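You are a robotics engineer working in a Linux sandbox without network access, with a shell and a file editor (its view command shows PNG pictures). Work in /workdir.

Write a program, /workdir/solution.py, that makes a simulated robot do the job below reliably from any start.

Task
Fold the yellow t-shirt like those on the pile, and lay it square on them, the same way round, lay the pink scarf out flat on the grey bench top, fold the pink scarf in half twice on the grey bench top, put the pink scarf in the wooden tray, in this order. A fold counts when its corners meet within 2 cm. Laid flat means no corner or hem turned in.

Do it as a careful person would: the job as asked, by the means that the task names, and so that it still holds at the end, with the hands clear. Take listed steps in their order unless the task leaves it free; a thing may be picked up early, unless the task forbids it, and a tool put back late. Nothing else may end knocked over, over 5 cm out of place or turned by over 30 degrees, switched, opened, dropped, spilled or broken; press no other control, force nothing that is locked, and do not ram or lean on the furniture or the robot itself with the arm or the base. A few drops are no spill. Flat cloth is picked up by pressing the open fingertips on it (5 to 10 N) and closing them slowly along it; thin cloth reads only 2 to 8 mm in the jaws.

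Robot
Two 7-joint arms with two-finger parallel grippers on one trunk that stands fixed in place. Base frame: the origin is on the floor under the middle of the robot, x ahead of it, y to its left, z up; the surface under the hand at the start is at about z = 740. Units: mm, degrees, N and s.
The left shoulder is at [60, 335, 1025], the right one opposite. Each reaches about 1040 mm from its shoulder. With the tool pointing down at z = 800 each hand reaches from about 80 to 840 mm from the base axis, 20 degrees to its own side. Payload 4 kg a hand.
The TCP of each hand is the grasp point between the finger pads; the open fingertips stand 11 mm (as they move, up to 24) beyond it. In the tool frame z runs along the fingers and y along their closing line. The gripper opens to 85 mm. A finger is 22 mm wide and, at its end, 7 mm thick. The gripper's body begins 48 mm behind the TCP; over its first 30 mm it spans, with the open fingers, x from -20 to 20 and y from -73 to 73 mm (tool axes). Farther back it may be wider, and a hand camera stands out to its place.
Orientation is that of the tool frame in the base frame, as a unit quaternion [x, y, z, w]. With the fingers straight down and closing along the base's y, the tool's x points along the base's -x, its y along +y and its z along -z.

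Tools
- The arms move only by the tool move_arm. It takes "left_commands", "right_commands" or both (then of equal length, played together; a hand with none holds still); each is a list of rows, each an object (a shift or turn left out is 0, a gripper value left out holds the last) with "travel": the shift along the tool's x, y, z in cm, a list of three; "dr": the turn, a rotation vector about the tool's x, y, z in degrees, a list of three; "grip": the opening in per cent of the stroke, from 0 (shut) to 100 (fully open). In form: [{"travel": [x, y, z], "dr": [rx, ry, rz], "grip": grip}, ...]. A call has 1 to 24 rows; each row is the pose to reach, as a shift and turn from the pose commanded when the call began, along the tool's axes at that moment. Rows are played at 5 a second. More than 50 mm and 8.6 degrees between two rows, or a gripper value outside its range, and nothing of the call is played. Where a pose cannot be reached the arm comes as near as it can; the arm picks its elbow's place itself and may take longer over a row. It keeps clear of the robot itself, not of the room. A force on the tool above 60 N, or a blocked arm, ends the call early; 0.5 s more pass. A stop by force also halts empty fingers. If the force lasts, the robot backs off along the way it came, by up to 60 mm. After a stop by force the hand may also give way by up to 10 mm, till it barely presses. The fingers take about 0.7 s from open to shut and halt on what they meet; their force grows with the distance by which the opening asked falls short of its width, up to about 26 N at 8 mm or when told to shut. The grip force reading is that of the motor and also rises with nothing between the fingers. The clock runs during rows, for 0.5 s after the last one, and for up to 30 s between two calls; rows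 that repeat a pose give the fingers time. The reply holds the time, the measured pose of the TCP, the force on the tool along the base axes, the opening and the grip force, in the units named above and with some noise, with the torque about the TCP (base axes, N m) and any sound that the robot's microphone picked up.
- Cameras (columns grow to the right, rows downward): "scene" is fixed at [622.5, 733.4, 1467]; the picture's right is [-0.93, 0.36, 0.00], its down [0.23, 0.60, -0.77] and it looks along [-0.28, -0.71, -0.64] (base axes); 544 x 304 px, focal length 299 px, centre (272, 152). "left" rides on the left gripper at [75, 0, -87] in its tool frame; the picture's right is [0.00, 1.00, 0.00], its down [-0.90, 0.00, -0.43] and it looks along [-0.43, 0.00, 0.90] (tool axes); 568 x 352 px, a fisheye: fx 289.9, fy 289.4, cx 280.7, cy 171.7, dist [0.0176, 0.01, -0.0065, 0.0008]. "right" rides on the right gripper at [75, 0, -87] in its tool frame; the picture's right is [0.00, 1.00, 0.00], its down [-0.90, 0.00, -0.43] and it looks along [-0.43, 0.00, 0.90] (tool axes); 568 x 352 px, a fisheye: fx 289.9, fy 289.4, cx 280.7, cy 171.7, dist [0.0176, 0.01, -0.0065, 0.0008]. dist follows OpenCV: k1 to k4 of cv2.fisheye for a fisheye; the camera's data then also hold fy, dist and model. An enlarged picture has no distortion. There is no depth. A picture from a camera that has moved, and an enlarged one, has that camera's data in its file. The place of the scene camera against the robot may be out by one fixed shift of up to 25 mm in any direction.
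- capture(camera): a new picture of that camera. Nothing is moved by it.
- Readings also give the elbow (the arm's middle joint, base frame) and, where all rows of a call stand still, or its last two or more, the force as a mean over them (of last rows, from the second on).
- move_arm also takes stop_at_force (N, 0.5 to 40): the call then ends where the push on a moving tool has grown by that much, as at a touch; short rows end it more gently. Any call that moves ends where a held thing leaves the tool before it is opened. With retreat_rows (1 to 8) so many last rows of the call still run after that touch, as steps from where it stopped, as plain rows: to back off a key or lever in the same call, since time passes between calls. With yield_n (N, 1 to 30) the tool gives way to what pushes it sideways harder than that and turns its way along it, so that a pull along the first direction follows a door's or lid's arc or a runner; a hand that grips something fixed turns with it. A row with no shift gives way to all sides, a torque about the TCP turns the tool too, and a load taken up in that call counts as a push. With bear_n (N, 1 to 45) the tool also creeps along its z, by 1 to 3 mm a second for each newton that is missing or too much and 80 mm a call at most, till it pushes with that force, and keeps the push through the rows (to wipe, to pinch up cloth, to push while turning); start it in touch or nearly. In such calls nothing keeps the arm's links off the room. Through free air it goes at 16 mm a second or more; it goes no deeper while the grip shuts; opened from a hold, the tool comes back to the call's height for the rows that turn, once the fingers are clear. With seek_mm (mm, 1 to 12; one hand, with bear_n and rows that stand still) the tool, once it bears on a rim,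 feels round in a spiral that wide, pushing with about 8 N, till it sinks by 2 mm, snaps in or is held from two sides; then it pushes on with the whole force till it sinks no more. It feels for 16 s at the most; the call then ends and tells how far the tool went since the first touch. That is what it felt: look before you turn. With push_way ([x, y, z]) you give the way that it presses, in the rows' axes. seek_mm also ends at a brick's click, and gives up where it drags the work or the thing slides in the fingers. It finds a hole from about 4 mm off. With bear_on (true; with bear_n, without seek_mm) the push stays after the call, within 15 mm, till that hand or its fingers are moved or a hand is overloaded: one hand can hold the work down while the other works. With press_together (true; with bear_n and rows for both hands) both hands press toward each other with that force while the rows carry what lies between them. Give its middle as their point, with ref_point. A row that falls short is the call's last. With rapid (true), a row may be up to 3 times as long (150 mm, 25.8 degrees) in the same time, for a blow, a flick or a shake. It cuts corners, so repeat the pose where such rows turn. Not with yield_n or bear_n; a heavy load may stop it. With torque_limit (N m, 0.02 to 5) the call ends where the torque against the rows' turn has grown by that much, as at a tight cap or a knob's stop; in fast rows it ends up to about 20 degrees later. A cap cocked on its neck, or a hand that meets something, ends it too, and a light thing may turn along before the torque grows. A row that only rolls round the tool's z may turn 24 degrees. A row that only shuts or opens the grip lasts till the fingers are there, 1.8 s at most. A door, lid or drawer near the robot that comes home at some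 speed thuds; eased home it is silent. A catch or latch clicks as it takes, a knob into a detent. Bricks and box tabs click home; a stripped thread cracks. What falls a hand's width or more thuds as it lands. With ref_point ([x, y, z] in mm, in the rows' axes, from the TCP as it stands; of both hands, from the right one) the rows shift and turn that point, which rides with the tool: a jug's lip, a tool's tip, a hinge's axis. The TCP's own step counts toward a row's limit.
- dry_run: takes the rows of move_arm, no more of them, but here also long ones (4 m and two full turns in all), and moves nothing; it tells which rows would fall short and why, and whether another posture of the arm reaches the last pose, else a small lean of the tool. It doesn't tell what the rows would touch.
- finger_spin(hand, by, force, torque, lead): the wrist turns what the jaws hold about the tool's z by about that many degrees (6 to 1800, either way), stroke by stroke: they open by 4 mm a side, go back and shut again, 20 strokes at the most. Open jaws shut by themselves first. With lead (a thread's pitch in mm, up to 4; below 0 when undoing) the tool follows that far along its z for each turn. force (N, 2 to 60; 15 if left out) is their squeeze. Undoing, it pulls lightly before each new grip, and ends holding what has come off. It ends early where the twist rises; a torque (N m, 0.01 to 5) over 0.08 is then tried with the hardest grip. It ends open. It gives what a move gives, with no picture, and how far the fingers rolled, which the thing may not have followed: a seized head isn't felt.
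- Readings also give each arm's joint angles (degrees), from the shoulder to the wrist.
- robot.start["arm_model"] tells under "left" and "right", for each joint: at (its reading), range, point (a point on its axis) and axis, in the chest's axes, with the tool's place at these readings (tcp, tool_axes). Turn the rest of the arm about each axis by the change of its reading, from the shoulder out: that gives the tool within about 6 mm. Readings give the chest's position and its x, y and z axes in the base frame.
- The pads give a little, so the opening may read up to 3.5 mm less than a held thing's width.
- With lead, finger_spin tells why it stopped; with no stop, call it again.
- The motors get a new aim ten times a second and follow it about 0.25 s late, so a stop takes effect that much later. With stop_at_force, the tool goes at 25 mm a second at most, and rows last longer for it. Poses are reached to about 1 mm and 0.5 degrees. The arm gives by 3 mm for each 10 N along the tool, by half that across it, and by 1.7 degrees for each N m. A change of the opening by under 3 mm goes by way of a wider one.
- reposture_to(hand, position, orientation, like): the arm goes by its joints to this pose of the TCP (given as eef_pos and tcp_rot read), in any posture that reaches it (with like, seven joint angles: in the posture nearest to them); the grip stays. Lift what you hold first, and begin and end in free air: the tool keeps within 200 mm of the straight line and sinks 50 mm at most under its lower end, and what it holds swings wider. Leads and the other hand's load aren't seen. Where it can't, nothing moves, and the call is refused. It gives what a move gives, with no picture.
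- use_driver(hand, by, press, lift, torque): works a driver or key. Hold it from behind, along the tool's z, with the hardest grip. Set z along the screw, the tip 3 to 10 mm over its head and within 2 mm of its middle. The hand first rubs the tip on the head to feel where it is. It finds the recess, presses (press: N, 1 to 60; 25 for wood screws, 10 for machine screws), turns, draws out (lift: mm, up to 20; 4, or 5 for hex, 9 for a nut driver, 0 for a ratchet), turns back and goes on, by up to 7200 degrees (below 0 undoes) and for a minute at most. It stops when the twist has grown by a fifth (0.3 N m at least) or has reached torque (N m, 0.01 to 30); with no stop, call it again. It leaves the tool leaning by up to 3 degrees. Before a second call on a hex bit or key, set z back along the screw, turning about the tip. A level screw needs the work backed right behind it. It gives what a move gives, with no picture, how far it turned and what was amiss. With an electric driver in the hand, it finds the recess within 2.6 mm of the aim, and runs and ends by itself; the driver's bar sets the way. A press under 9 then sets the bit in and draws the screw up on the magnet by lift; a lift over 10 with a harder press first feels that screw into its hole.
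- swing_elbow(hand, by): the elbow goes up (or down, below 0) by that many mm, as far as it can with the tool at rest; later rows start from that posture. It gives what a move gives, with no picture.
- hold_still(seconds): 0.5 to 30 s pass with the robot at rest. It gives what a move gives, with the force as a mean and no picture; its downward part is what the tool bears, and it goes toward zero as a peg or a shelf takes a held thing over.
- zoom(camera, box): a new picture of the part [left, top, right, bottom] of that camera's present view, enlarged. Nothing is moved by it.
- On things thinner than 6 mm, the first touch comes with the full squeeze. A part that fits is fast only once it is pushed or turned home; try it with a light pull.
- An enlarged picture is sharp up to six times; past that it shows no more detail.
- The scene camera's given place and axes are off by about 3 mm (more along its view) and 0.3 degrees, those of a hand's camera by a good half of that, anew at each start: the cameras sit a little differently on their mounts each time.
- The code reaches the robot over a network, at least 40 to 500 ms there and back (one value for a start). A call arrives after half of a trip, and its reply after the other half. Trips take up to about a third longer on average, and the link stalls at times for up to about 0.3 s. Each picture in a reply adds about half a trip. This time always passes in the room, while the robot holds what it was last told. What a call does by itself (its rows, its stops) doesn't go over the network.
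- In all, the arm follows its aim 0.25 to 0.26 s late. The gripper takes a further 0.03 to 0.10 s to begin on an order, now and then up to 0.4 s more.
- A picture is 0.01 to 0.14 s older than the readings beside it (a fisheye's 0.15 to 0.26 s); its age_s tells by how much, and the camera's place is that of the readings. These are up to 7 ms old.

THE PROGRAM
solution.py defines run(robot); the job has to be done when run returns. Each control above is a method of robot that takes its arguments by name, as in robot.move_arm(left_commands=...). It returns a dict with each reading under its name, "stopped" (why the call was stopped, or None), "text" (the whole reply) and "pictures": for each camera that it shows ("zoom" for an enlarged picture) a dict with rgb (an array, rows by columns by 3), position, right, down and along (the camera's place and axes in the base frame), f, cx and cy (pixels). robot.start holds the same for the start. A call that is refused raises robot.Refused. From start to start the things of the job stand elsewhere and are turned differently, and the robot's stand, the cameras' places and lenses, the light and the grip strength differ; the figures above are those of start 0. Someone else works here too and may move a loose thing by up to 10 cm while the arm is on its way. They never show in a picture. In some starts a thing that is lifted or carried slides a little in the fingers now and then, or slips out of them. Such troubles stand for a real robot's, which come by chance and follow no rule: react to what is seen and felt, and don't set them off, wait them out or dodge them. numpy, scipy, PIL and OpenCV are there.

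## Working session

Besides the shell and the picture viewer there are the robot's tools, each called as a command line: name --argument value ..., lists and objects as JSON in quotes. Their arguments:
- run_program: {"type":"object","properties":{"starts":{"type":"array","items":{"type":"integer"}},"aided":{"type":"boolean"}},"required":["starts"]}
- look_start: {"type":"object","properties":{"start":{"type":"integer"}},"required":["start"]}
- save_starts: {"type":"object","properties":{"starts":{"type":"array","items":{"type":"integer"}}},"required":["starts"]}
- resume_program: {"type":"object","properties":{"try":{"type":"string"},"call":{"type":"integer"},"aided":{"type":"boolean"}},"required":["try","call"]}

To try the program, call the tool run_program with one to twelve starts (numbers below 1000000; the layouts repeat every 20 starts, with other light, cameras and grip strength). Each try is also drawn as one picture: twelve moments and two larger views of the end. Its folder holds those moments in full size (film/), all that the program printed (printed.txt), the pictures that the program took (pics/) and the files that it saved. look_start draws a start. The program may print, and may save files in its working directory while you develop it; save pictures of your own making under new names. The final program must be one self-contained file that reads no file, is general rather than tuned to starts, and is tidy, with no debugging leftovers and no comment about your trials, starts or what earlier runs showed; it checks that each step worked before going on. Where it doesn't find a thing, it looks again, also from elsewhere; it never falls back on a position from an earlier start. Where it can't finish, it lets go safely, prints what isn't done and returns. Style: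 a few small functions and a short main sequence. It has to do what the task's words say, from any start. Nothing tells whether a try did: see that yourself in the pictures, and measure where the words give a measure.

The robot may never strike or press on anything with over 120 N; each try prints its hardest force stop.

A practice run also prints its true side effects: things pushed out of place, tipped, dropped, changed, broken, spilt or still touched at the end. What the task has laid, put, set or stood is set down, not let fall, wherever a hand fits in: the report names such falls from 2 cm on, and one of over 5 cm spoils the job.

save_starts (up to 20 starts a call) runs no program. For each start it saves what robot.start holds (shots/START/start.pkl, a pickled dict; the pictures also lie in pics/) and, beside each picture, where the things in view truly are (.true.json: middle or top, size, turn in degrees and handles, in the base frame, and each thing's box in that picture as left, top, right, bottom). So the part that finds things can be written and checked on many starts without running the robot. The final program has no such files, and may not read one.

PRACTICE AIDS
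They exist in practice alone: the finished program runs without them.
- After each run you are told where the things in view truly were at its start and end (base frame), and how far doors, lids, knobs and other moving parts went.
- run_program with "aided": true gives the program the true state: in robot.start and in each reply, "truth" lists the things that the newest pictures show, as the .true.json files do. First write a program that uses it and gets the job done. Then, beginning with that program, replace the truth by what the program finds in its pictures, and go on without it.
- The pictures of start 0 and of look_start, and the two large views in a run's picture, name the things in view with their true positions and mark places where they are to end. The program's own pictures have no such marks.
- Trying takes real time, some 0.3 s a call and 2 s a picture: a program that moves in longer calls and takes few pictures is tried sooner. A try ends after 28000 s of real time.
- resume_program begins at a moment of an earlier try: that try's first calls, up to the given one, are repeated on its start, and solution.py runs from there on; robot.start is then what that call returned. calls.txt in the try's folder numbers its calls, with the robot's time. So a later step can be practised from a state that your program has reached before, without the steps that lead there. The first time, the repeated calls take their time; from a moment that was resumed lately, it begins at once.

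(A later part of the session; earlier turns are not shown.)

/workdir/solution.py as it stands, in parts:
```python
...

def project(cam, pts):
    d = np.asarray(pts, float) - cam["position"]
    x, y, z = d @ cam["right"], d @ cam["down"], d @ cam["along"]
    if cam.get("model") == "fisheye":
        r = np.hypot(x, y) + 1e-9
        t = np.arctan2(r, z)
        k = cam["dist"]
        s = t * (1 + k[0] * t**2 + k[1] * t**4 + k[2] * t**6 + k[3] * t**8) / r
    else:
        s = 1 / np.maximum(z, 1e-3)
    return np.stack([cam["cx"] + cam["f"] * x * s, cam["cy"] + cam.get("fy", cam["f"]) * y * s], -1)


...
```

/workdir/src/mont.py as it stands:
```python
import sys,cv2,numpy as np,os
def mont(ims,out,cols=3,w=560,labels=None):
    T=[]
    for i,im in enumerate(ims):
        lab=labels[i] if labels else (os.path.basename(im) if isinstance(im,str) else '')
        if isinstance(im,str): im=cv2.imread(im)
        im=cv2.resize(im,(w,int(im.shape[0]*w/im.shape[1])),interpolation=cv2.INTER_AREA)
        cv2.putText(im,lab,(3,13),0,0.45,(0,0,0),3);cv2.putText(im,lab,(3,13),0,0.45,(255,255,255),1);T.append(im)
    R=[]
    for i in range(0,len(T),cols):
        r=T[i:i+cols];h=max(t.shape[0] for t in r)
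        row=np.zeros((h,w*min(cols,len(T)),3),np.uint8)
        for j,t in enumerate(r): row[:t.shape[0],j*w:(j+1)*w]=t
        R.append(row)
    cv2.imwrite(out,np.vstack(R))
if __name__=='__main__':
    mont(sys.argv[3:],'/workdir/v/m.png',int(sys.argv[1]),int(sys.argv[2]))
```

run_program --starts '[0,1,2,3,4,5,6,7,8,9,10,11]' --aided true

```text
start 0: the program ran to its end; ended at 48 s after 17 calls; force stops 0; side effects: none; picture: runs/004_start0/film.png
truly, at the start (base frame, mm): yellow t-shirt middle [621.0, -576.0, 774.0], its own corners (two of the hem, then the upper outer ends) [[559.0, -574.0, 742.0], [615.0, -575.0, 741.0], [656.0, -672.0, 741.0], [567.0, -494.0, 741.0]], the middle of its top edge [706.0, -592.0, 745.0], 20% lying open; pink scarf middle [643.0, 284.0, 757.0], its own corners [[676.0, 250.0, 741.0], [706.0, 363.0, 741.0], [545.0, 371.0, 741.0], [535.0, 169.0, 741.0]], 37% lying open; grey bench top top [598.0, -160.0, 740.0], turned 90.0 degrees; wooden tray top [363.0, 240.0, 746.0], turned -90.0 degrees; wooden tray middle [363.0, 240.0, 754.0], turned -90.0 degrees
truly, at the end (base frame, mm): yellow t-shirt middle [361.0, -106.0, 752.0], its own corners (two of the hem, then the upper outer ends) [[428.0, 46.0, 745.0], [492.0, -203.0, 741.0], [302.0, -354.0, 743.0], [299.0, 36.0, 746.0]], the middle of its top edge [399.0, -134.0, 746.0], 48% lying open; pink scarf middle [643.0, 284.0, 757.0], its own corners [[676.0, 250.0, 741.0], [706.0, 363.0, 741.0], [545.0, 371.0, 741.0], [535.0, 169.0, 741.0]], 37% lying open; grey bench top top [598.0, -160.0, 740.0], turned 90.0 degrees; wooden tray top [363.0, 240.0, 746.0], turned -90.0 degrees; wooden tray middle [363.0, 240.0, 754.0], turned -90.0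 degrees

start 1: the program ran to its end; ended at 38 s after 17 calls; force stops 0; side effects: none; picture: runs/004_start1/film.png
truly, at the start (base frame, mm): yellow t-shirt middle [621.0, -576.0, 774.0], its own corners (two of the hem, then the upper outer ends) [[559.0, -574.0, 742.0], [615.0, -575.0, 741.0], [656.0, -672.0, 741.0], [567.0, -494.0, 741.0]], the middle of its top edge [706.0, -592.0, 745.0], 20% lying open; pink scarf middle [643.0, 284.0, 757.0], its own corners [[676.0, 250.0, 741.0], [706.0, 363.0, 741.0], [545.0, 371.0, 741.0], [535.0, 169.0, 741.0]], 37% lying open; grey bench top top [598.0, -160.0, 740.0], turned 90.0 degrees; wooden tray top [363.0, 240.0, 746.0], turned -90.0 degrees; wooden tray middle [363.0, 240.0, 754.0], turned -90.0 degrees
truly, at the end (base frame, mm): yellow t-shirt middle [353.0, -87.0, 749.0], its own corners (two of the hem, then the upper outer ends) [[433.0, 118.0, 753.0], [509.0, -140.0, 742.0], [286.0, -339.0, 742.0], [295.0, 62.0, 741.0]], the middle of its top edge [382.0, -125.0, 742.0], 54% lying open; pink scarf middle [643.0, 284.0, 757.0], its own corners [[676.0, 250.0, 741.0], [706.0, 363.0, 741.0], [545.0, 371.0, 741.0], [535.0, 169.0, 741.0]], 37% lying open; grey bench top top [598.0, -160.0, 740.0], turned 90.0 degrees; wooden tray top [363.0, 240.0, 746.0], turned -90.0 degrees; wooden tray middle [363.0, 240.0, 754.0], turned -90.0 degrees

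start 2: the program crashed; ended at 5 s after 4 calls; force stops 0; side effects: none; picture: runs/004_start2/film.png
truly, at the start (base frame, mm): yellow t-shirt middle [615.0, -684.0, 774.0], its own corners (two of the hem, then the upper outer ends) [[677.0, -686.0, 742.0], [621.0, -685.0, 741.0], [580.0, -588.0, 741.0], [669.0, -766.0, 741.0]], the middle of its top edge [530.0, -668.0, 745.0], 20% lying open; pink scarf middle [643.0, 184.0, 757.0], its own corners [[676.0, 150.0, 741.0], [706.0, 263.0, 741.0], [545.0, 271.0, 741.0], [535.0, 69.0, 741.0]], 37% lying open; grey bench top top [598.0, -260.0, 740.0], turned 90.0 degrees; wooden tray top [364.0, 122.0, 746.0], turned -90.0 degrees; wooden tray middle [364.0, 122.0, 754.0], turned -90.0 degrees; folded teal t-shirt middle [362.0, -697.0, 771.0], turned -87.0 degrees; folded green t-shirt middle [373.0, -692.0, 750.0], turned -90.0 degrees
truly, at the end (base frame, mm): yellow t-shirt middle [615.0, -684.0, 774.0], its own corners (two of the hem, then the upper outer ends) [[677.0, -686.0, 742.0], [621.0, -685.0, 741.0], [580.0, -588.0, 741.0], [669.0, -766.0, 741.0]], the middle of its top edge [530.0, -668.0, 745.0], 20% lying open; pink scarf middle [643.0, 184.0, 757.0], its own corners [[676.0, 150.0, 741.0], [706.0, 263.0, 741.0], [545.0, 271.0, 741.0], [535.0, 69.0, 741.0]], 37% lying open; grey bench top top [598.0, -260.0, 740.0], turned 90.0 degrees; wooden tray top [364.0, 122.0, 746.0], turned -90.0 degrees; wooden tray middle [364.0, 122.0, 754.0], turned -90.0 degrees; folded teal t-shirt middle [362.0, -697.0, 771.0], turned -87.0 degrees; folded green t-shirt middle [373.0, -692.0, 750.0], turned -90.0 degrees
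Traceback (most recent call last):
  File "solution.py", line 134, in run
    pinch(A, op,n,dz, right=(p, aim(yaw)))
    ~~~~~^^^^^^^^^^^^^^^^^^^^^^^^^^^^^^^^^
  File "solution.py", line 124, in pinch
    A.move(step=6,**{h: [(vec(p[:2], 740+tip(opening)+dz), r)] for h, (p, r) in spots.items()}); log(A,'press')
    ~~~~~~^^^^^^^^^^^^^^^^^^^^^^^^^^^^^^^^^^^^^^^^^^^^^^^^^^^^^^^^^^^^^^^^^^^^^^^^^^^^^^^^^^^^^
  File "solution.py", line 72, in move
    reply = self.note(self.robot.move_arm(**{h + "_commands": self.rows(h, q[i:i + 24]) for h, q in poses.items()}, **(opts or {})))
                      ~~~~~~~~~~~~~~~~~~~^^^^^^^^^^^^^^^^^^^^^^^^^^^^^^^^^^^^^^^^^^^^^^^^^^^^^^^^^^^^^^^^^^^^^^^^^^^^^^^^^^^^^^^^^^
Refused: row 1 steps farther than a row can; nothing moved

start 3: the program ran to its end; ended at 50 s after 17 calls; force stops 0; side effects: none; picture: runs/004_start3/film.png
truly, at the start (base frame, mm): yellow t-shirt middle [622.0, -576.0, 774.0], its own corners (two of the hem, then the upper outer ends) [[559.0, -574.0, 742.0], [615.0, -574.0, 741.0], [656.0, -672.0, 741.0], [568.0, -494.0, 741.0]], the middle of its top edge [706.0, -592.0, 745.0], 20% lying open; pink scarf middle [643.0, 284.0, 757.0], its own corners [[676.0, 250.0, 741.0], [706.0, 364.0, 741.0], [545.0, 371.0, 741.0], [535.0, 169.0, 741.0]], 37% lying open; grey bench top top [598.0, -160.0, 740.0], turned 90.0 degrees; wooden tray top [363.0, 240.0, 746.0], turned -90.0 degrees; wooden tray middle [363.0, 240.0, 754.0], turned -90.0 degrees
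truly, at the end (base frame, mm): yellow t-shirt middle [395.0, -111.0, 750.0], its own corners (two of the hem, then the upper outer ends) [[546.0, 59.0, 758.0], [580.0, -221.0, 746.0], [292.0, -346.0, 750.0], [404.0, 67.0, 761.0]], the middle of its top edge [375.0, -142.0, 744.0], 63% lying open; pink scarf middle [643.0, 284.0, 757.0], its own corners [[676.0, 250.0, 741.0], [706.0, 364.0, 741.0], [545.0, 371.0, 741.0], [535.0, 169.0, 741.0]], 37% lying open; grey bench top top [598.0, -160.0, 740.0], turned 90.0 degrees; wooden tray top [363.0, 240.0, 746.0], turned -90.0 degrees; wooden tray middle [363.0, 240.0, 754.0], turned -90.0 degrees

start 4: the program ran to its end; ended at 49 s after 17 calls; force stops 0; side effects: none; picture: runs/004_start4/film.png
truly, at the start (base frame, mm): yellow t-shirt middle [622.0, -576.0, 774.0], its own corners (two of the hem, then the upper outer ends) [[559.0, -574.0, 742.0], [615.0, -574.0, 741.0], [656.0, -672.0, 741.0], [568.0, -494.0, 741.0]], the middle of its top edge [706.0, -592.0, 745.0], 20% lying open; pink scarf middle [643.0, 284.0, 757.0], its own corners [[676.0, 250.0, 741.0], [706.0, 364.0, 741.0], [545.0, 371.0, 741.0], [535.0, 169.0, 741.0]], 37% lying open; grey bench top top [598.0, -160.0, 740.0], turned 90.0 degrees; wooden tray top [363.0, 240.0, 746.0], turned -90.0 degrees; wooden tray middle [363.0, 240.0, 754.0], turned -90.0 degrees
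truly, at the end (base frame, mm): yellow t-shirt middle [399.0, -134.0, 746.0], its own corners (two of the hem, then the upper outer ends) [[609.0, 13.0, 749.0], [594.0, -300.0, 751.0], [284.0, -367.0, 741.0], [287.0, 70.0, 749.0]], the middle of its top edge [351.0, -135.0, 742.0], 76% lying open; pink scarf middle [643.0, 284.0, 757.0], its own corners [[676.0, 250.0, 741.0], [706.0, 364.0, 741.0], [545.0, 371.0, 741.0], [535.0, 169.0, 741.0]], 37% lying open; grey bench top top [598.0, -160.0, 740.0], turned 90.0 degrees; wooden tray top [363.0, 240.0, 746.0], turned -90.0 degrees; wooden tray middle [363.0, 240.0, 754.0], turned -90.0 degrees

start 5: the program ran to its end; ended at 36 s after 17 calls; force stops 0; side effects: none; picture: runs/004_start5/film.png
truly, at the start (base frame, mm): yellow t-shirt middle [622.0, -576.0, 774.0], its own corners (two of the hem, then the upper outer ends) [[559.0, -574.0, 742.0], [615.0, -574.0, 741.0], [656.0, -672.0, 741.0], [568.0, -494.0, 741.0]], the middle of its top edge [706.0, -592.0, 745.0], 20% lying open; pink scarf middle [643.0, 284.0, 757.0], its own corners [[676.0, 250.0, 741.0], [706.0, 364.0, 741.0], [545.0, 371.0, 741.0], [535.0, 169.0, 741.0]], 37% lying open; grey bench top top [598.0, -160.0, 740.0], turned 90.0 degrees; wooden tray top [363.0, 240.0, 746.0], turned -90.0 degrees; wooden tray middle [363.0, 240.0, 754.0], turned -90.0 degrees
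truly, at the end (base frame, mm): yellow t-shirt middle [393.0, -127.0, 746.0], its own corners (two of the hem, then the upper outer ends) [[605.0, 15.0, 753.0], [587.0, -291.0, 745.0], [279.0, -366.0, 742.0], [297.0, 74.0, 750.0]], the middle of its top edge [359.0, -130.0, 742.0], 75% lying open; pink scarf middle [643.0, 284.0, 757.0], its own corners [[676.0, 250.0, 741.0], [706.0, 364.0, 741.0], [545.0, 371.0, 741.0], [535.0, 169.0, 741.0]], 37% lying open; grey bench top top [598.0, -160.0, 740.0], turned 90.0 degrees; wooden tray top [363.0, 240.0, 746.0], turned -90.0 degrees; wooden tray middle [363.0, 240.0, 754.0], turned -90.0 degrees

start 6: the program crashed; ended at 6 s after 4 calls; force stops 0; side effects: none; picture: runs/004_start6/film.png
truly, at the start (base frame, mm): yellow t-shirt middle [621.0, -576.0, 774.0], its own corners (two of the hem, then the upper outer ends) [[559.0, -574.0, 742.0], [615.0, -575.0, 741.0], [656.0, -672.0, 741.0], [567.0, -494.0, 741.0]], the middle of its top edge [706.0, -592.0, 745.0], 20% lying open; pink scarf middle [643.0, 284.0, 757.0], its own corners [[676.0, 250.0, 741.0], [706.0, 363.0, 741.0], [545.0, 371.0, 741.0], [535.0, 169.0, 741.0]], 37% lying open; grey bench top top [598.0, -160.0, 740.0], turned 90.0 degrees; wooden tray top [363.0, 240.0, 746.0], turned -90.0 degrees; wooden tray middle [363.0, 240.0, 754.0], turned -90.0 degrees; folded teal t-shirt middle [365.0, -584.0, 771.0], turned -79.0 degrees; folded green t-shirt middle [375.0, -571.0, 750.0], turned -81.0 degrees
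truly, at the end (base frame, mm): yellow t-shirt middle [621.0, -576.0, 774.0], its own corners (two of the hem, then the upper outer ends) [[559.0, -574.0, 742.0], [615.0, -575.0, 741.0], [656.0, -672.0, 741.0], [567.0, -494.0, 741.0]], the middle of its top edge [706.0, -592.0, 745.0], 20% lying open; pink scarf middle [643.0, 284.0, 757.0], its own corners [[676.0, 250.0, 741.0], [706.0, 363.0, 741.0], [545.0, 371.0, 741.0], [535.0, 169.0, 741.0]], 37% lying open; grey bench top top [598.0, -160.0, 740.0], turned 90.0 degrees; wooden tray top [363.0, 240.0, 746.0], turned -90.0 degrees; wooden tray middle [363.0, 240.0, 754.0], turned -90.0 degrees; folded teal t-shirt middle [365.0, -584.0, 771.0], turned -79.0 degrees; folded green t-shirt middle [375.0, -571.0, 750.0], turned -81.0 degrees
Traceback (most recent call last):
  File "solution.py", line 134, in run
    pinch(A, op,n,dz, right=(p, aim(yaw)))
    ~~~~~^^^^^^^^^^^^^^^^^^^^^^^^^^^^^^^^^
  File "solution.py", line 124, in pinch
    A.move(step=6,**{h: [(vec(p[:2], 740+tip(opening)+dz), r)] for h, (p, r) in spots.items()}); log(A,'press')
    ~~~~~~^^^^^^^^^^^^^^^^^^^^^^^^^^^^^^^^^^^^^^^^^^^^^^^^^^^^^^^^^^^^^^^^^^^^^^^^^^^^^^^^^^^^^
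  File "solution.py", line 72, in move
    reply = self.note(self.robot.move_arm(**{h + "_commands": self.rows(h, q[i:i + 24]) for h, q in poses.items()}, **(opts or {})))
                      ~~~~~~~~~~~~~~~~~~~^^^^^^^^^^^^^^^^^^^^^^^^^^^^^^^^^^^^^^^^^^^^^^^^^^^^^^^^^^^^^^^^^^^^^^^^^^^^^^^^^^^^^^^^^^
Refused: row 1 steps farther than a row can; nothing moved

start 7: the program crashed; ended at 6 s after 4 calls; force stops 0; side effects: none; picture: runs/004_start7/film.png
truly, at the start (base frame, mm): yellow t-shirt middle [621.0, -576.0, 774.0], its own corners (two of the hem, then the upper outer ends) [[559.0, -574.0, 742.0], [615.0, -575.0, 741.0], [656.0, -672.0, 741.0], [567.0, -494.0, 741.0]], the middle of its top edge [706.0, -592.0, 745.0], 20% lying open; pink scarf middle [643.0, 284.0, 757.0], its own corners [[676.0, 250.0, 741.0], [706.0, 363.0, 741.0], [545.0, 371.0, 741.0], [535.0, 169.0, 741.0]], 37% lying open; grey bench top top [598.0, -160.0, 740.0], turned 90.0 degrees; wooden tray top [363.0, 240.0, 746.0], turned -90.0 degrees; wooden tray middle [363.0, 240.0, 754.0], turned -90.0 degrees
truly, at the end (base frame, mm): yellow t-shirt middle [621.0, -576.0, 774.0], its own corners (two of the hem, then the upper outer ends) [[559.0, -574.0, 742.0], [615.0, -575.0, 741.0], [656.0, -672.0, 741.0], [567.0, -494.0, 741.0]], the middle of its top edge [706.0, -592.0, 745.0], 20% lying open; pink scarf middle [643.0, 284.0, 757.0], its own corners [[676.0, 250.0, 741.0], [706.0, 363.0, 741.0], [545.0, 371.0, 741.0], [535.0, 169.0, 741.0]], 37% lying open; grey bench top top [598.0, -160.0, 740.0], turned 90.0 degrees; wooden tray top [363.0, 240.0, 746.0], turned -90.0 degrees; folded teal t-shirt middle [374.0, -578.0, 771.0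], turned -79.0 degrees; folded green t-shirt middle [385.0, -566.0, 750.0], turned -82.0 degrees; wooden tray middle [363.0, 240.0, 754.0], turned -90.0 degrees
Traceback (most recent call last):
  File "solution.py", line 134, in run
    pinch(A, op,n,dz, right=(p, aim(yaw)))
    ~~~~~^^^^^^^^^^^^^^^^^^^^^^^^^^^^^^^^^
  File "solution.py", line 124, in pinch
    A.move(step=6,**{h: [(vec(p[:2], 740+tip(opening)+dz), r)] for h, (p, r) in spots.items()}); log(A,'press')
    ~~~~~~^^^^^^^^^^^^^^^^^^^^^^^^^^^^^^^^^^^^^^^^^^^^^^^^^^^^^^^^^^^^^^^^^^^^^^^^^^^^^^^^^^^^^
  File "solution.py", line 72, in move
    reply = self.note(self.robot.move_arm(**{h + "_commands": self.rows(h, q[i:i + 24]) for h, q in poses.items()}, **(opts or {})))
                      ~~~~~~~~~~~~~~~~~~~^^^^^^^^^^^^^^^^^^^^^^^^^^^^^^^^^^^^^^^^^^^^^^^^^^^^^^^^^^^^^^^^^^^^^^^^^^^^^^^^^^^^^^^^^^
Refused: row 1 steps farther than a row can; nothing moved

start 8: the program ran to its end; ended at 49 s after 17 calls; force stops 0; side effects: none; picture: runs/004_start8/film.png
truly, at the start (base frame, mm): yellow t-shirt middle [615.0, -284.0, 774.0], its own corners (two of the hem, then the upper outer ends) [[677.0, -286.0, 742.0], [621.0, -285.0, 741.0], [580.0, -188.0, 741.0], [669.0, -366.0, 741.0]], the middle of its top edge [530.0, -268.0, 745.0], 20% lying open; pink scarf middle [643.0, 584.0, 757.0], its own corners [[676.0, 550.0, 741.0], [706.0, 663.0, 741.0], [545.0, 671.0, 741.0], [535.0, 469.0, 741.0]], 37% lying open; grey bench top top [598.0, 140.0, 740.0], turned 90.0 degrees; wooden tray top [361.0, 516.0, 746.0], turned -89.0 degrees; wooden tray middle [361.0, 516.0, 754.0], turned -89.0 degrees; folded teal t-shirt middle [367.0, -264.0, 771.0], turned -101.0 degrees
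truly, at the end (base frame, mm): yellow t-shirt middle [368.0, 174.0, 747.0], its own corners (two of the hem, then the upper outer ends) [[537.0, 344.0, 742.0], [558.0, 36.0, 745.0], [301.0, -48.0, 749.0], [304.0, 347.0, 744.0]], the middle of its top edge [400.0, 150.0, 746.0], 65% lying open; pink scarf middle [643.0, 584.0, 757.0], its own corners [[676.0, 550.0, 741.0], [706.0, 663.0, 741.0], [545.0, 671.0, 741.0], [535.0, 469.0, 741.0]], 37% lying open; grey bench top top [598.0, 140.0, 740.0], turned 90.0 degrees; wooden tray top [361.0, 516.0, 746.0], turned -89.0 degrees; wooden tray middle [361.0, 516.0, 754.0], turned -89.0 degrees

start 9: the program crashed; ended at 7 s after 4 calls; force stops 0; side effects: none; picture: runs/004_start9/film.png
truly, at the start (base frame, mm): yellow t-shirt middle [622.0, -576.0, 774.0], its own corners (two of the hem, then the upper outer ends) [[559.0, -574.0, 742.0], [615.0, -574.0, 741.0], [656.0, -672.0, 741.0], [568.0, -494.0, 741.0]], the middle of its top edge [706.0, -592.0, 745.0], 20% lying open; pink scarf middle [643.0, 284.0, 757.0], its own corners [[676.0, 250.0, 741.0], [706.0, 364.0, 741.0], [545.0, 371.0, 741.0], [535.0, 169.0, 741.0]], 37% lying open; grey bench top top [598.0, -160.0, 740.0], turned 90.0 degrees; wooden tray top [363.0, 240.0, 746.0], turned -90.0 degrees; wooden tray middle [363.0, 240.0, 754.0], turned -90.0 degrees
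truly, at the end (base frame, mm): yellow t-shirt middle [622.0, -576.0, 774.0], its own corners (two of the hem, then the upper outer ends) [[559.0, -574.0, 742.0], [615.0, -574.0, 741.0], [656.0, -672.0, 741.0], [568.0, -494.0, 741.0]], the middle of its top edge [706.0, -592.0, 745.0], 20% lying open; pink scarf middle [643.0, 284.0, 757.0], its own corners [[676.0, 250.0, 741.0], [706.0, 364.0, 741.0], [545.0, 371.0, 741.0], [535.0, 169.0, 741.0]], 37% lying open; grey bench top top [598.0, -160.0, 740.0], turned 90.0 degrees; wooden tray top [363.0, 240.0, 746.0], turned -90.0 degrees; folded teal t-shirt middle [379.0, -557.0, 771.0], turned -92.0 degrees; folded green t-shirt middle [389.0, -556.0, 750.0], turned -95.0 degrees; wooden tray middle [363.0, 240.0, 754.0], turned -90.0 degrees
Traceback (most recent call last):
  File "solution.py", line 134, in run
    pinch(A, op,n,dz, right=(p, aim(yaw)))
    ~~~~~^^^^^^^^^^^^^^^^^^^^^^^^^^^^^^^^^
  File "solution.py", line 124, in pinch
    A.move(step=6,**{h: [(vec(p[:2], 740+tip(opening)+dz), r)] for h, (p, r) in spots.items()}); log(A,'press')
    ~~~~~~^^^^^^^^^^^^^^^^^^^^^^^^^^^^^^^^^^^^^^^^^^^^^^^^^^^^^^^^^^^^^^^^^^^^^^^^^^^^^^^^^^^^^
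  File "solution.py", line 72, in move
    reply = self.note(self.robot.move_arm(**{h + "_commands": self.rows(h, q[i:i + 24]) for h, q in poses.items()}, **(opts or {})))
                      ~~~~~~~~~~~~~~~~~~~^^^^^^^^^^^^^^^^^^^^^^^^^^^^^^^^^^^^^^^^^^^^^^^^^^^^^^^^^^^^^^^^^^^^^^^^^^^^^^^^^^^^^^^^^^
Refused: row 1 steps farther than a row can; nothing moved

start 10: the program crashed; ended at 8 s after 4 calls; force stops 0; side effects: none; picture: runs/004_start10/film.png
truly, at the start (base frame, mm): yellow t-shirt middle [622.0, -576.0, 774.0], its own corners (two of the hem, then the upper outer ends) [[559.0, -574.0, 742.0], [615.0, -574.0, 741.0], [656.0, -672.0, 741.0], [568.0, -494.0, 741.0]], the middle of its top edge [706.0, -592.0, 745.0], 20% lying open; pink scarf middle [643.0, 284.0, 757.0], its own corners [[676.0, 250.0, 741.0], [706.0, 364.0, 741.0], [545.0, 371.0, 741.0], [535.0, 169.0, 741.0]], 37% lying open; grey bench top top [598.0, -160.0, 740.0], turned 90.0 degrees; wooden tray top [363.0, 240.0, 746.0], turned -90.0 degrees; wooden tray middle [363.0, 240.0, 754.0], turned -90.0 degrees
truly, at the end (base frame, mm): yellow t-shirt middle [622.0, -576.0, 774.0], its own corners (two of the hem, then the upper outer ends) [[559.0, -574.0, 742.0], [615.0, -574.0, 741.0], [656.0, -672.0, 741.0], [568.0, -494.0, 741.0]], the middle of its top edge [706.0, -592.0, 745.0], 20% lying open; pink scarf middle [643.0, 284.0, 757.0], its own corners [[676.0, 250.0, 741.0], [706.0, 364.0, 741.0], [545.0, 371.0, 741.0], [535.0, 169.0, 741.0]], 37% lying open; grey bench top top [598.0, -160.0, 740.0], turned 90.0 degrees; wooden tray top [363.0, 240.0, 746.0], turned -90.0 degrees; wooden tray middle [363.0, 240.0, 754.0], turned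 -90.0 degrees; folded teal t-shirt middle [349.0, -574.0, 771.0], turned -94.0 degrees; folded green t-shirt middle [359.0, -575.0, 750.0], turned -97.0 degrees
Traceback (most recent call last):
  File "solution.py", line 134, in run
    pinch(A, op,n,dz, right=(p, aim(yaw)))
    ~~~~~^^^^^^^^^^^^^^^^^^^^^^^^^^^^^^^^^
  File "solution.py", line 124, in pinch
    A.move(step=6,**{h: [(vec(p[:2], 740+tip(opening)+dz), r)] for h, (p, r) in spots.items()}); log(A,'press')
    ~~~~~~^^^^^^^^^^^^^^^^^^^^^^^^^^^^^^^^^^^^^^^^^^^^^^^^^^^^^^^^^^^^^^^^^^^^^^^^^^^^^^^^^^^^^
  File "solution.py", line 72, in move
    reply = self.note(self.robot.move_arm(**{h + "_commands": self.rows(h, q[i:i + 24]) for h, q in poses.items()}, **(opts or {})))
                      ~~~~~~~~~~~~~~~~~~~^^^^^^^^^^^^^^^^^^^^^^^^^^^^^^^^^^^^^^^^^^^^^^^^^^^^^^^^^^^^^^^^^^^^^^^^^^^^^^^^^^^^^^^^^^
Refused: row 1 steps farther than a row can; nothing moved

start 11: the program crashed; ended at 6 s after 4 calls; force stops 0; side effects: none; picture: runs/004_start11/film.png
truly, at the start (base frame, mm): yellow t-shirt middle [622.0, -576.0, 774.0], its own corners (two of the hem, then the upper outer ends) [[559.0, -574.0, 742.0], [615.0, -574.0, 741.0], [656.0, -672.0, 741.0], [568.0, -494.0, 741.0]], the middle of its top edge [706.0, -592.0, 745.0], 20% lying open; pink scarf middle [643.0, 284.0, 757.0], its own corners [[676.0, 250.0, 741.0], [706.0, 364.0, 741.0], [545.0, 371.0, 741.0], [535.0, 169.0, 741.0]], 37% lying open; grey bench top top [598.0, -160.0, 740.0], turned 90.0 degrees; wooden tray top [363.0, 240.0, 746.0], turned -90.0 degrees; wooden tray middle [363.0, 240.0, 754.0], turned -90.0 degrees
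truly, at the end (base frame, mm): yellow t-shirt middle [622.0, -576.0, 774.0], its own corners (two of the hem, then the upper outer ends) [[559.0, -574.0, 742.0], [615.0, -574.0, 741.0], [656.0, -672.0, 741.0], [568.0, -494.0, 741.0]], the middle of its top edge [706.0, -592.0, 745.0], 20% lying open; pink scarf middle [643.0, 284.0, 757.0], its own corners [[676.0, 250.0, 741.0], [706.0, 364.0, 741.0], [545.0, 371.0, 741.0], [535.0, 169.0, 741.0]], 37% lying open; grey bench top top [598.0, -160.0, 740.0], turned 90.0 degrees; wooden tray top [363.0, 240.0, 746.0], turned -90.0 degrees; folded teal t-shirt middle [365.0, -619.0, 771.0], turned -79.0 degrees; folded green t-shirt middle [376.0, -607.0, 750.0], turned -82.0 degrees; wooden tray middle [363.0, 240.0, 754.0], turned -90.0 degrees
Traceback (most recent call last):
  File "solution.py", line 134, in run
    pinch(A, op,n,dz, right=(p, aim(yaw)))
    ~~~~~^^^^^^^^^^^^^^^^^^^^^^^^^^^^^^^^^
  File "solution.py", line 124, in pinch
    A.move(step=6,**{h: [(vec(p[:2], 740+tip(opening)+dz), r)] for h, (p, r) in spots.items()}); log(A,'press')
    ~~~~~~^^^^^^^^^^^^^^^^^^^^^^^^^^^^^^^^^^^^^^^^^^^^^^^^^^^^^^^^^^^^^^^^^^^^^^^^^^^^^^^^^^^^^
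  File "solution.py", line 72, in move
    reply = self.note(self.robot.move_arm(**{h + "_commands": self.rows(h, q[i:i + 24]) for h, q in poses.items()}, **(opts or {})))
                      ~~~~~~~~~~~~~~~~~~~^^^^^^^^^^^^^^^^^^^^^^^^^^^^^^^^^^^^^^^^^^^^^^^^^^^^^^^^^^^^^^^^^^^^^^^^^^^^^^^^^^^^^^^^^^
Refused: row 1 steps farther than a row can; nothing moved
```

```bash
cd /workdir; for d in runs/004*; do head -2 $d/log.txt | tr '\n' ' '; tail -1 $d/log.txt; done; cat runs/004_start0/log.txt; python3 src/mont.py 4 400 runs/004*/pics/*zoom.png
```

```text
start 0 Tue Dec 22 13:46:10 2026 40 4 -1 Tue Dec 22 13:52:45 2026
start 1 Tue Dec 22 13:46:56 2026 40 1 -1 Tue Dec 22 13:51:31 2026
start 10 Tue Dec 22 13:46:59 2026 30 2 0 above      real 5 clk 4.8 | l [531, 247, 994] F[0.1, -0.4, -0.1] w85.2 g0.1 | r [634, -602, 940] F[-0.6, -0.8, 0.8] w30.3 g0.1 
start 11 Tue Dec 22 13:46:56 2026 40 8 -1 above      real 4 clk 4.5 | l [438, 141, 1054] F[0.2, -0.3, -0.2] w85.1 g0.0 | r [625, -610, 941] F[0.7, 0.3, -0.3] w40.3 g0.1 
start 2 Tue Dec 22 13:46:11 2026 30 2 0 above      real 4 clk 3.7 | l [375, 29, 1020] F[0.3, 0.5, -0.3] w85.2 g0.0 | r [554, -555, 958] F[-0.2, -0.7, 1.1] w30.6 g0.0 
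start 3 Tue Dec 22 13:46:11 2026 40 8 -1 Tue Dec 22 13:52:59 2026
start 4 Tue Dec 22 13:46:57 2026 40 4 -1 Tue Dec 22 13:52:40 2026
start 5 Tue Dec 22 13:46:59 2026 40 1 -1 Tue Dec 22 13:51:08 2026
start 6 Tue Dec 22 13:46:11 2026 30 2 0 above      real 5 clk 4.3 | l [507, 196, 1004] F[-0.1, 0.1, -0.2] w85.2 g0.1 | r [627, -609, 936] F[-0.8, 0.3, 0.0] w30.7 g0.0 
start 7 Tue Dec 22 13:46:09 2026 40 8 -1 above      real 5 clk 4.2 | l [438, 140, 1067] F[0.5, -1.1, -0.2] w85.4 g0.0 | r [632, -605, 932] F[1.1, -0.1, -0.7] w40.0 g0.1 
start 8 Tue Dec 22 13:46:55 2026 40 4 -1 Tue Dec 22 13:56:51 2026
start 9 Tue Dec 22 13:46:12 2026 40 1 -1 above      real 6 clk 4.9 | l [436, 148, 1068] F[0.3, 0.3, -0.6] w84.9 g0.1 | r [623, -612, 939] F[-0.4, -0.4, -0.3] w39.9 g0.1 
start 0 Tue Dec 22 13:46:10 2026
40 4 -1
above      real 14 clk 5.2 | l [429, 165, 1068] F[-0.1, 0.2, -0.7] w85.0 g0.1 | r [651, -659, 771] F[-0.3, -0.5, 0.0] w39.8 g0.1 
press      real 25 clk 6.5 | l [429, 165, 1068] F[0.2, 0.1, 0.0] w85.0 g0.1 | r [652, -660, 767] F[-1.9, 0.3, 5.4] w40.5 g1.4 
pinched    real 95 clk 13.3 | l [429, 166, 1068] F[0.6, -0.3, -0.8] w85.0 g0.0 | r [652, -661, 768] F[-1.9, -0.1, 11.1] w3.9 g9.5 
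up         real 136 clk 18.6 | l [450, 290, 1099] F[0.8, -0.4, -0.5] w85.0 g0.1 | r [558, -61, 1275] F[0.5, -0.6, -0.6] w3.8 g8.7 
laid       real 172 clk 23.4 | l [480, -59, 1101] F[0.8, -0.9, -0.7] w85.0 g0.1 | r [602, -487, 848] F[-0.3, -0.4, -0.1] w3.3 g8.0 
   truth {'own_corners': [[593.0, -312.0, 741.0], [558.0, -271.0, 747.0], [601.0, -496.0, 820.0], [508.0, -161.0, 741.0]], 'neck': [596.0, -319.0, 742.0], 'lies_open': 0.26, 'top_z': 836.0}
above      real 201 clk 27.3 | l [513, -174, 771] F[0.6, 0.3, -0.4] w40.4 g0.1 | r [602, -487, 848] F[-0.2, 0.8, -0.8] w3.3 g8.3 
press      real 213 clk 28.5 | l [513, -174, 766] F[-0.2, 0.6, 6.0] w40.8 g0.9 | r [602, -487, 848] F[0.1, -0.2, -0.2] w3.3 g8.5 
pinched    real 245 clk 30.7 | l [516, -173, 768] F[-0.6, 1.5, 12.9] w7.9 g15.5 | r [601, -487, 848] F[0.3, -0.3, 0.3] w3.3 g8.0 
both up    real 288 clk 34.5 | l [639, -9, 1190] F[0.4, -0.3, 0.8] w7.5 g13.9 | r [639, -312, 1199] F[-0.7, 0.8, -0.9] w3.3 g7.9 
stretch    real 324 clk 37.8 | l [640, 42, 1197] F[0.1, -0.9, -0.5] w7.5 g14.5 | r [641, -364, 1200] F[-0.3, 2.6, -0.1] w3.3 g8.3 stopped in row 7 (right hand): the force on the tool changed by as much as was asked; the commanded pose now lies on the row's line, as far along as the tool got
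   truth {'own_corners': [[645.0, 52.0, 951.0], [663.0, -222.0, 921.0], [656.0, -372.0, 1176.0], [652.0, 36.0, 1173.0]], 'neck': [668.0, -130.0, 1090.0], 'lies_open': 0.14, 'top_z': 1210.0}
laid       real 374 clk 43.0 | l [301, 39, 780] F[0.2, -1.4, 0.5] w7.5 g14.5 | r [300, -358, 780] F[-0.1, 0.7, 0.5] w3.3 g7.6 
off        real 392 clk 47.2 | l [401, 241, 1098] F[-0.5, 0.7, -0.8] w85.1 g0.2 | r [420, -159, 1150] F[0.9, 1.2, 0.3] w85.4 g0.0 
   truth {'own_corners': [[428.0, 46.0, 745.0], [492.0, -203.0, 741.0], [302.0, -354.0, 743.0], [299.0, 36.0, 746.0]], 'neck': [399.0, -134.0, 746.0], 'lies_open': 0.48, 'top_z': 785.0}
   truth {'own_corners': [[428.0, 46.0, 745.0], [492.0, -203.0, 741.0], [302.0, -354.0, 743.0], [299.0, 36.0, 746.0]], 'neck': [399.0, -134.0, 746.0], 'lies_open': 0.48, 'top_z': 785.0}
Tue Dec 22 13:52:45 2026
```

View /workdir/v/m.png

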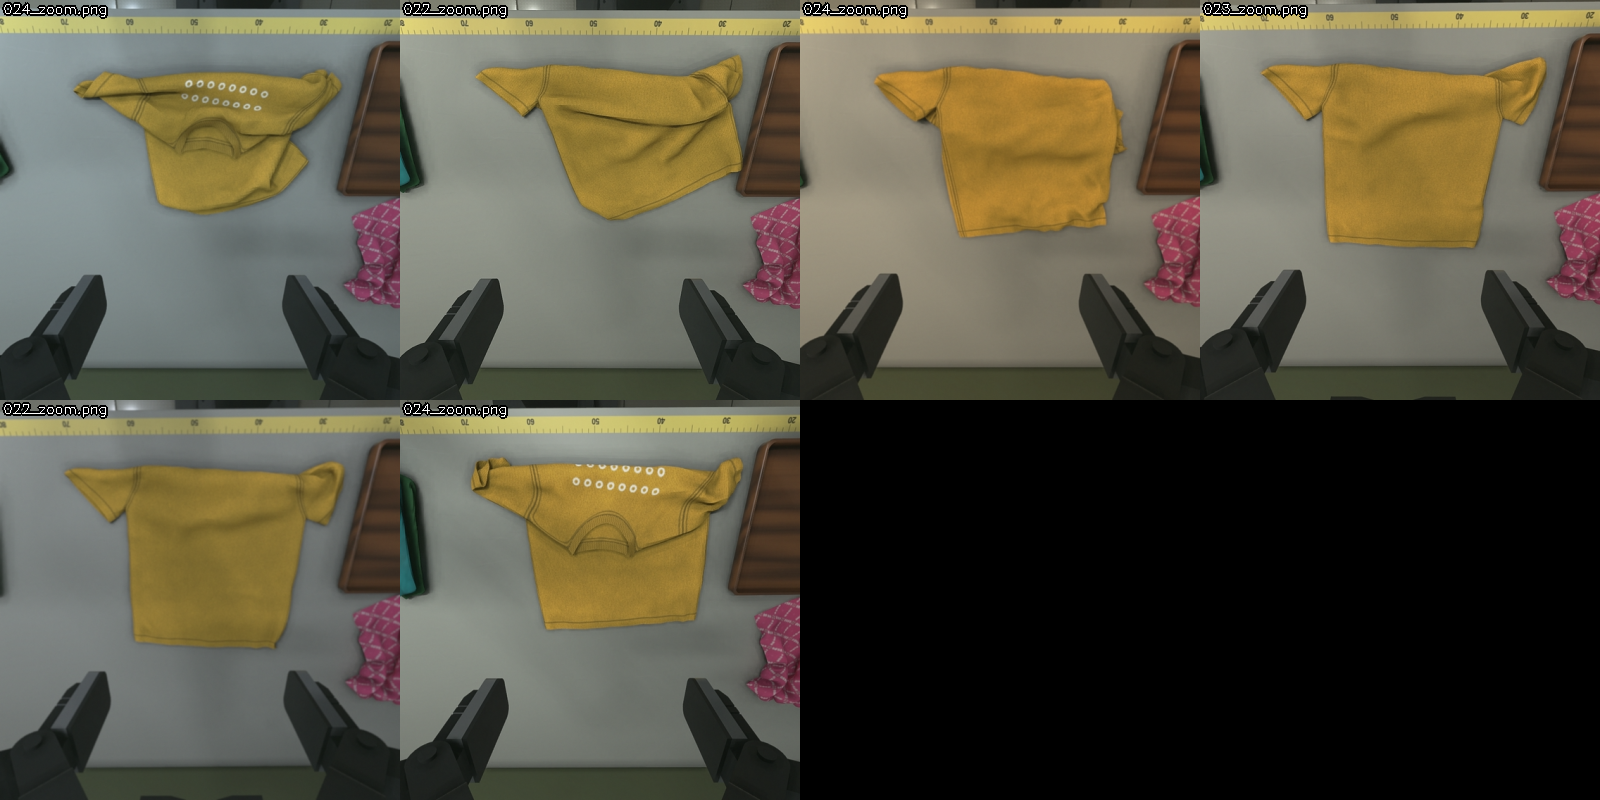

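```bash
cd /workdir; grep -h -e pinched -e '^stretch' runs/004_start{1,5,3}/log.txt | cut -c1-150
python3 - <<'E'
s=open('/workdir/src/base.py').read()
cam=s[s.index('def project'):]
open('/workdir/src/cam.py','w').write('\n\n'+cam)
E
cat > src/base.py <<'E'
import time
import cv2
import numpy as np
from scipy.spatial.transform import Rotation as Rot

HANDS = ("left", "right")
SHOULDER = {"left": np.array([60.0, 335.0, 1025.0]), "right": np.array([60.0, -335.0, 1025.0])}
UPPER, FORE, WRIST = 421.0, 314.0, 310.0
DOWN = Rot.from_quat([1, 0, 0, 0])
norm = np.linalg.norm


def vec(*parts):
    return np.hstack(parts).astype(float)


def unit(v):
    return np.asarray(v, float) / (norm(v) + 1e-9)


def bearing(v):
    return np.degrees(np.arctan2(v[1], v[0]))


def heading(degrees):
    return vec(np.cos(np.radians(degrees)), np.sin(np.radians(degrees)))


def wrap(angle, period=360):
    return (angle + period / 2) % period - period / 2


def attitude(pose):
    """A pose is x, y, z, yaw, the fingers' lean toward x and y, and the opening."""
    return Rot.from_rotvec([pose[5], -pose[4], 0], degrees=True) * Rot.from_euler("z", pose[3], degrees=True) * DOWN


def within_reach(hand, pose):
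    """The pose, with the fingers leaning outward as far as the arm needs to get there."""
    pose = pose.copy()
    out = unit((pose[:3] - SHOULDER[hand])[:2])
    for _ in range(45):
        along = attitude(pose).apply([0, 0, 1])
        wrist = pose[:3] - WRIST * along - SHOULDER[hand]
        d = norm(wrist)
        if d < UPPER + FORE - 22:
            slope = np.arcsin(wrist[2] / d) - np.arccos(np.clip((d * d + FORE**2 - UPPER**2) / (2 * d * FORE), -1, 1))
            if along @ vec(np.cos(slope) * unit(wrist[:2]), np.sin(slope)) > np.cos(np.radians(108)):
                break
        pose[4:6] += 2 * out
    return pose


class Arms:
    def __init__(self, robot):
        self.robot, self.last = robot, dict(robot.start)
        self.pose = {h: self.measured(h, -np.sign(self.last[h + "_joint angles"][6]) * s * 100) for h, s in zip(HANDS, (1, -1))}

    def pos(self, hand):
        return vec(self.last[hand + "_eef_pos"])

    def measured(self, hand, near):
        r = Rot.from_quat(self.last[hand + "_tcp_rot"])
        along = r.apply([0, 0, 1])
        lean = unit(along[:2]) * np.degrees(np.arccos(np.clip(-along[2], -1, 1)))
        yaw = bearing((Rot.from_rotvec([-lean[1], lean[0], 0], degrees=True) * r).apply([1, 0, 0]))
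        return vec(self.pos(hand), near + wrap(yaw - near), lean, self.last[hand + "_width"])

    def at(self, hand, xy=None, z=None, yaw=None, lean=None, gap=None):
        pose = self.pose[hand].copy()
        for part, value in ((slice(0, 2), xy), (2, z), (3, yaw), (slice(4, 6), lean), (6, gap)):
            if value is not None:
                pose[part] = value
        return pose

    def rows(self, hand, poses):
        start, back = self.pose[hand], attitude(self.pose[hand]).inv()
        return [{"travel": (back.apply(p[:3] - start[:3]) / 10).tolist(), "dr": (back * attitude(p)).as_rotvec(degrees=True).tolist(),
                 "grip": float(np.clip(p[6] / 0.85, 0, 100))} for p in poses]

    def move(self, ways, step=45.0, **options):
        ways = {h: np.atleast_2d(w) for h, w in ways.items()}
        path = {h: [self.pose[h]] for h in ways}
        turn = 25 if options.get("rapid") else 8.4
        for i in range(max(map(len, ways.values()))):
            goal = {h: within_reach(h, w[min(i, len(w) - 1)]) for h, w in ways.items()}
            n = max(int(np.ceil(max(norm((goal[h] - path[h][-1])[:3]) / step, norm((goal[h] - path[h][-1])[3:6]) / turn, 0.1))) for h in ways)
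            while True:
                legs = {h: [path[h][-1]] + [within_reach(h, vec(p[:6], goal[h][6])) for p in np.linspace(path[h][-1], goal[h], n + 1)[1:]] for h in ways}
                if all(np.degrees((attitude(a).inv() * attitude(b)).magnitude()) <= turn for q in legs.values() for a, b in zip(q, q[1:])) or n > 100:
                    break
                n += 1
            for h in ways:
                path[h] += legs[h][1:]
        for i in range(1, len(next(iter(path.values()))), 24):
            part = {h: q[i:i + 24] for h, q in path.items()}
            reply = self.robot.move_arm(**{h + "_commands": self.rows(h, q) for h, q in part.items()}, **options)
            self.last.update(reply)
            short = reply["stopped"] or any(norm(self.pos(h) - q[-1][:3]) > 25 for h, q in part.items())
            for h, q in part.items():
                self.pose[h] = vec(self.measured(h, q[len(q) // 2][3])[:6], q[-1][6]) if short else q[-1]
            if short:
                return False
        return True
E
cat > src/dev.py <<'E'


import pickle, os, json, glob, builtins
T0 = time.time()
def print(*a, **k):
    with open('log.txt','a') as f: builtins.print(*a, file=f)
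def which(robot):
    key = robot.start['right_eef_pos']
    for s in range(20):
        d = pickle.load(open(f'/workdir/shots/{s}/start.pkl','rb'))
        if np.allclose(d['right_eef_pos'], key, atol=0.6): return s
def log(A, n, hands=HANDS, joints=False):
    L = A.last
    extra=[l for l in L['text'].split('\n') if not l.startswith(('left_','right_','clock','chest')) and 'joints allow' not in l]
    print('%-9s %.0f/%.1f'%(n, time.time()-T0, L['clock']), *[f"| {h[0]} {np.round(A.pos(h)).astype(int).tolist()} e{np.round(A.pos(h)-A.pose[h][:3],1).tolist()} " + (f"{np.round(A.pose[h][3:6]).astype(int).tolist()} q{np.round(L[h+'_joint angles']).astype(int).tolist()} ez{L[h+'_elbow'][2]:.0f}" if joints else f"F{L[h+'_force']} w{L[h+'_width']} g{L[h+'_grip_force']}") for h in hands], *extra)
def cap(A, c, box=None, who='yellow'):
    r = A.robot.capture(camera=c) if box is None else A.robot.zoom(camera=c, box=box)
    t = [t for t in r.get('truth',[]) if who in t['name']]
    if t: print('   truth', str({k: t[0].get(k) for k in ('own_corners','neck','lies_open','top_z')}).replace('.0',''))
    return t[0] if t else None
E
cat > src/e4.py <<'E'
def P(x,y,z,yaw=0,lx=0,ly=0,g=85): return vec(x,y,z,yaw,lx,ly,g)
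def run(robot):
    A = Arms(robot); print(A.pose)
    for n,l,r in [('roll',P(450,200,1100),P(450,-250,1100)),
        ('heap',P(450,300,1100),P(650,-680,930)),('heap90',P(450,300,1100,90),P(650,-680,930,-90)),('heap-90',P(450,300,1100,-90),P(650,-680,930,90)),
        ('hang',P(450,300,1100),P(560,-100,1350)),('look',P(450,300,1100),P(450,-160,1300,0,10)),('lookl',P(450,-260,1300,0,10),P(350,-600,1100)),
        ('both',P(700,-50,1250),P(700,-450,1250)),('near',P(270,-100,800),P(270,-400,800)),('near90',P(270,-100,800,90),P(270,-400,800,-90)),
        ('close',P(300,-80,800,90),P(300,-230,800,-90)),('closefar',P(700,-80,800,90),P(700,-230,800,-90)),('closer',P(500,-100,800,90),P(500,-220,800,-90)),
        ('apart',P(320,-100,900,0),P(620,-300,900,0)),('line',P(320,-480,900,0),P(620,-480,900,0)),('line',P(320,50,900,0),P(620,50,900,0)),
        ('line2',P(380,-160,900,90),P(540,-160,900,0)),('line3',P(380,-400,900,90),P(540,-400,900,0)),
        ('home',P(450,0,800,90,g=40),P(450,-300,800,-90,g=40))]:
        A.move(dict(left=l,right=r)); log(A,n,joints=True)
    for z in (772,768,766,764,762,760,758,772):
        A.move({h:A.at(h,z=z) for h in HANDS},step=15); log(A,'z%d'%z)
    A.move({h:A.at(h,z=761) for h in HANDS},step=15); log(A,'z761')
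    A.move({h:A.at(h,gap=0) for h in HANDS},step=15); log(A,'shut')
    A.move({h:A.at(h,z=800) for h in HANDS},step=15); log(A,'up')
    for g in (0,25,60,85):
        A.move({h:A.at(h,z=775,gap=g) for h in HANDS},step=15)
        A.move({h:A.at(h,z=745) for h in ['left']},step=3,stop_at_force=4); log(A,'touch%d'%g,['left'])
E
cat src/base.py src/cam.py src/dev.py src/e4.py > solution.py
```

```text
pinched    real 29 clk 6.8 | l [512, 180, 1010] F[-0.3, 0.2, -0.9] w85.3 g0.2 | r [652, -660, 766] F[-0.7, -0.1, 7.6] w4.0 g8.2 
pinched    real 146 clk 21.7 | l [540, -118, 770] F[-0.3, -0.9, 16.7] w13.4 g7.8 | r [598, -487, 854] F[0.0, 0.3, 0.6] w3.9 g8.2 
stretch    real 212 clk 28.5 | l [640, 42, 1196] F[-0.1, -2.3, -0.8] w5.9 g24.6 | r [640, -365, 1198] F[-0.3, 1.5, -0.2] w3.9 g8.2 stopped in row 7 (r
pinched    real 32 clk 7.1 | l [510, 187, 1033] F[0.5, 0.1, 0.7] w85.5 g0.1 | r [652, -658, 766] F[-0.3, -0.4, 7.3] w3.5 g15.1 
pinched    real 140 clk 21.3 | l [548, -76, 768] F[0.1, 0.0, 13.9] w5.9 g7.9 | r [599, -492, 848] F[-0.2, 1.1, 0.0] w3.3 g14.5 
stretch    real 205 clk 27.8 | l [640, 70, 1200] F[0.5, -2.4, -0.5] w4.7 g6.6 | r [640, -391, 1200] F[0.5, 1.4, 0.4] w3.3 g14.5 
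pinched    real 97 clk 14.0 | l [520, 158, 984] F[0.0, -0.7, -0.7] w85.4 g0.1 | r [652, -659, 766] F[0.3, -0.2, 4.0] w5.8 g2.6 
pinched    real 313 clk 34.5 | l [549, -132, 771] F[0.6, 1.5, 19.8] w7.2 g7.7 | r [602, -487, 852] F[-1.2, 0.4, -0.5] w3.6 g20.3 
stretch    real 366 clk 41.1 | l [640, 36, 1194] F[0.0, -1.7, 0.6] w2.2 g21.0 | r [641, -359, 1198] F[0.4, 2.0, -0.5] w3.6 g21.4 stopped in row 7 (rig
```

run_program --starts '[0]' --aided true

```text
start 0: the program ran to its end; ended at 99 s after 38 calls; force stops 0; side effects: none; picture: runs/005_start0/film.png
truly, at the start (base frame, mm): yellow t-shirt middle [621.0, -576.0, 774.0], its own corners (two of the hem, then the upper outer ends) [[559.0, -574.0, 742.0], [615.0, -575.0, 741.0], [656.0, -672.0, 741.0], [567.0, -494.0, 741.0]], the middle of its top edge [706.0, -592.0, 745.0], 20% lying open; pink scarf middle [643.0, 284.0, 757.0], its own corners [[676.0, 250.0, 741.0], [706.0, 363.0, 741.0], [545.0, 371.0, 741.0], [535.0, 169.0, 741.0]], 37% lying open; grey bench top top [598.0, -160.0, 740.0], turned 90.0 degrees; wooden tray top [363.0, 240.0, 746.0], turned -90.0 degrees; wooden tray middle [363.0, 240.0, 754.0], turned -90.0 degrees
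truly, at the end (base frame, mm): yellow t-shirt middle [621.0, -576.0, 774.0], its own corners (two of the hem, then the upper outer ends) [[559.0, -574.0, 742.0], [615.0, -575.0, 741.0], [656.0, -672.0, 741.0], [567.0, -494.0, 741.0]], the middle of its top edge [706.0, -592.0, 745.0], 20% lying open; pink scarf middle [643.0, 284.0, 757.0], its own corners [[676.0, 250.0, 741.0], [706.0, 363.0, 741.0], [545.0, 371.0, 741.0], [535.0, 169.0, 741.0]], 37% lying open; grey bench top top [598.0, -160.0, 740.0], turned 90.0 degrees; wooden tray top [363.0, 240.0, 746.0], turned -90.0 degrees; wooden tray middle [363.0, 240.0, 754.0], turned -90.0 degrees; folded green t-shirt middle [370.0, -600.0, 750.0], turned -83.0 degrees; folded teal t-shirt middle [359.0, -612.0, 771.0], turned -81.0 degrees
```

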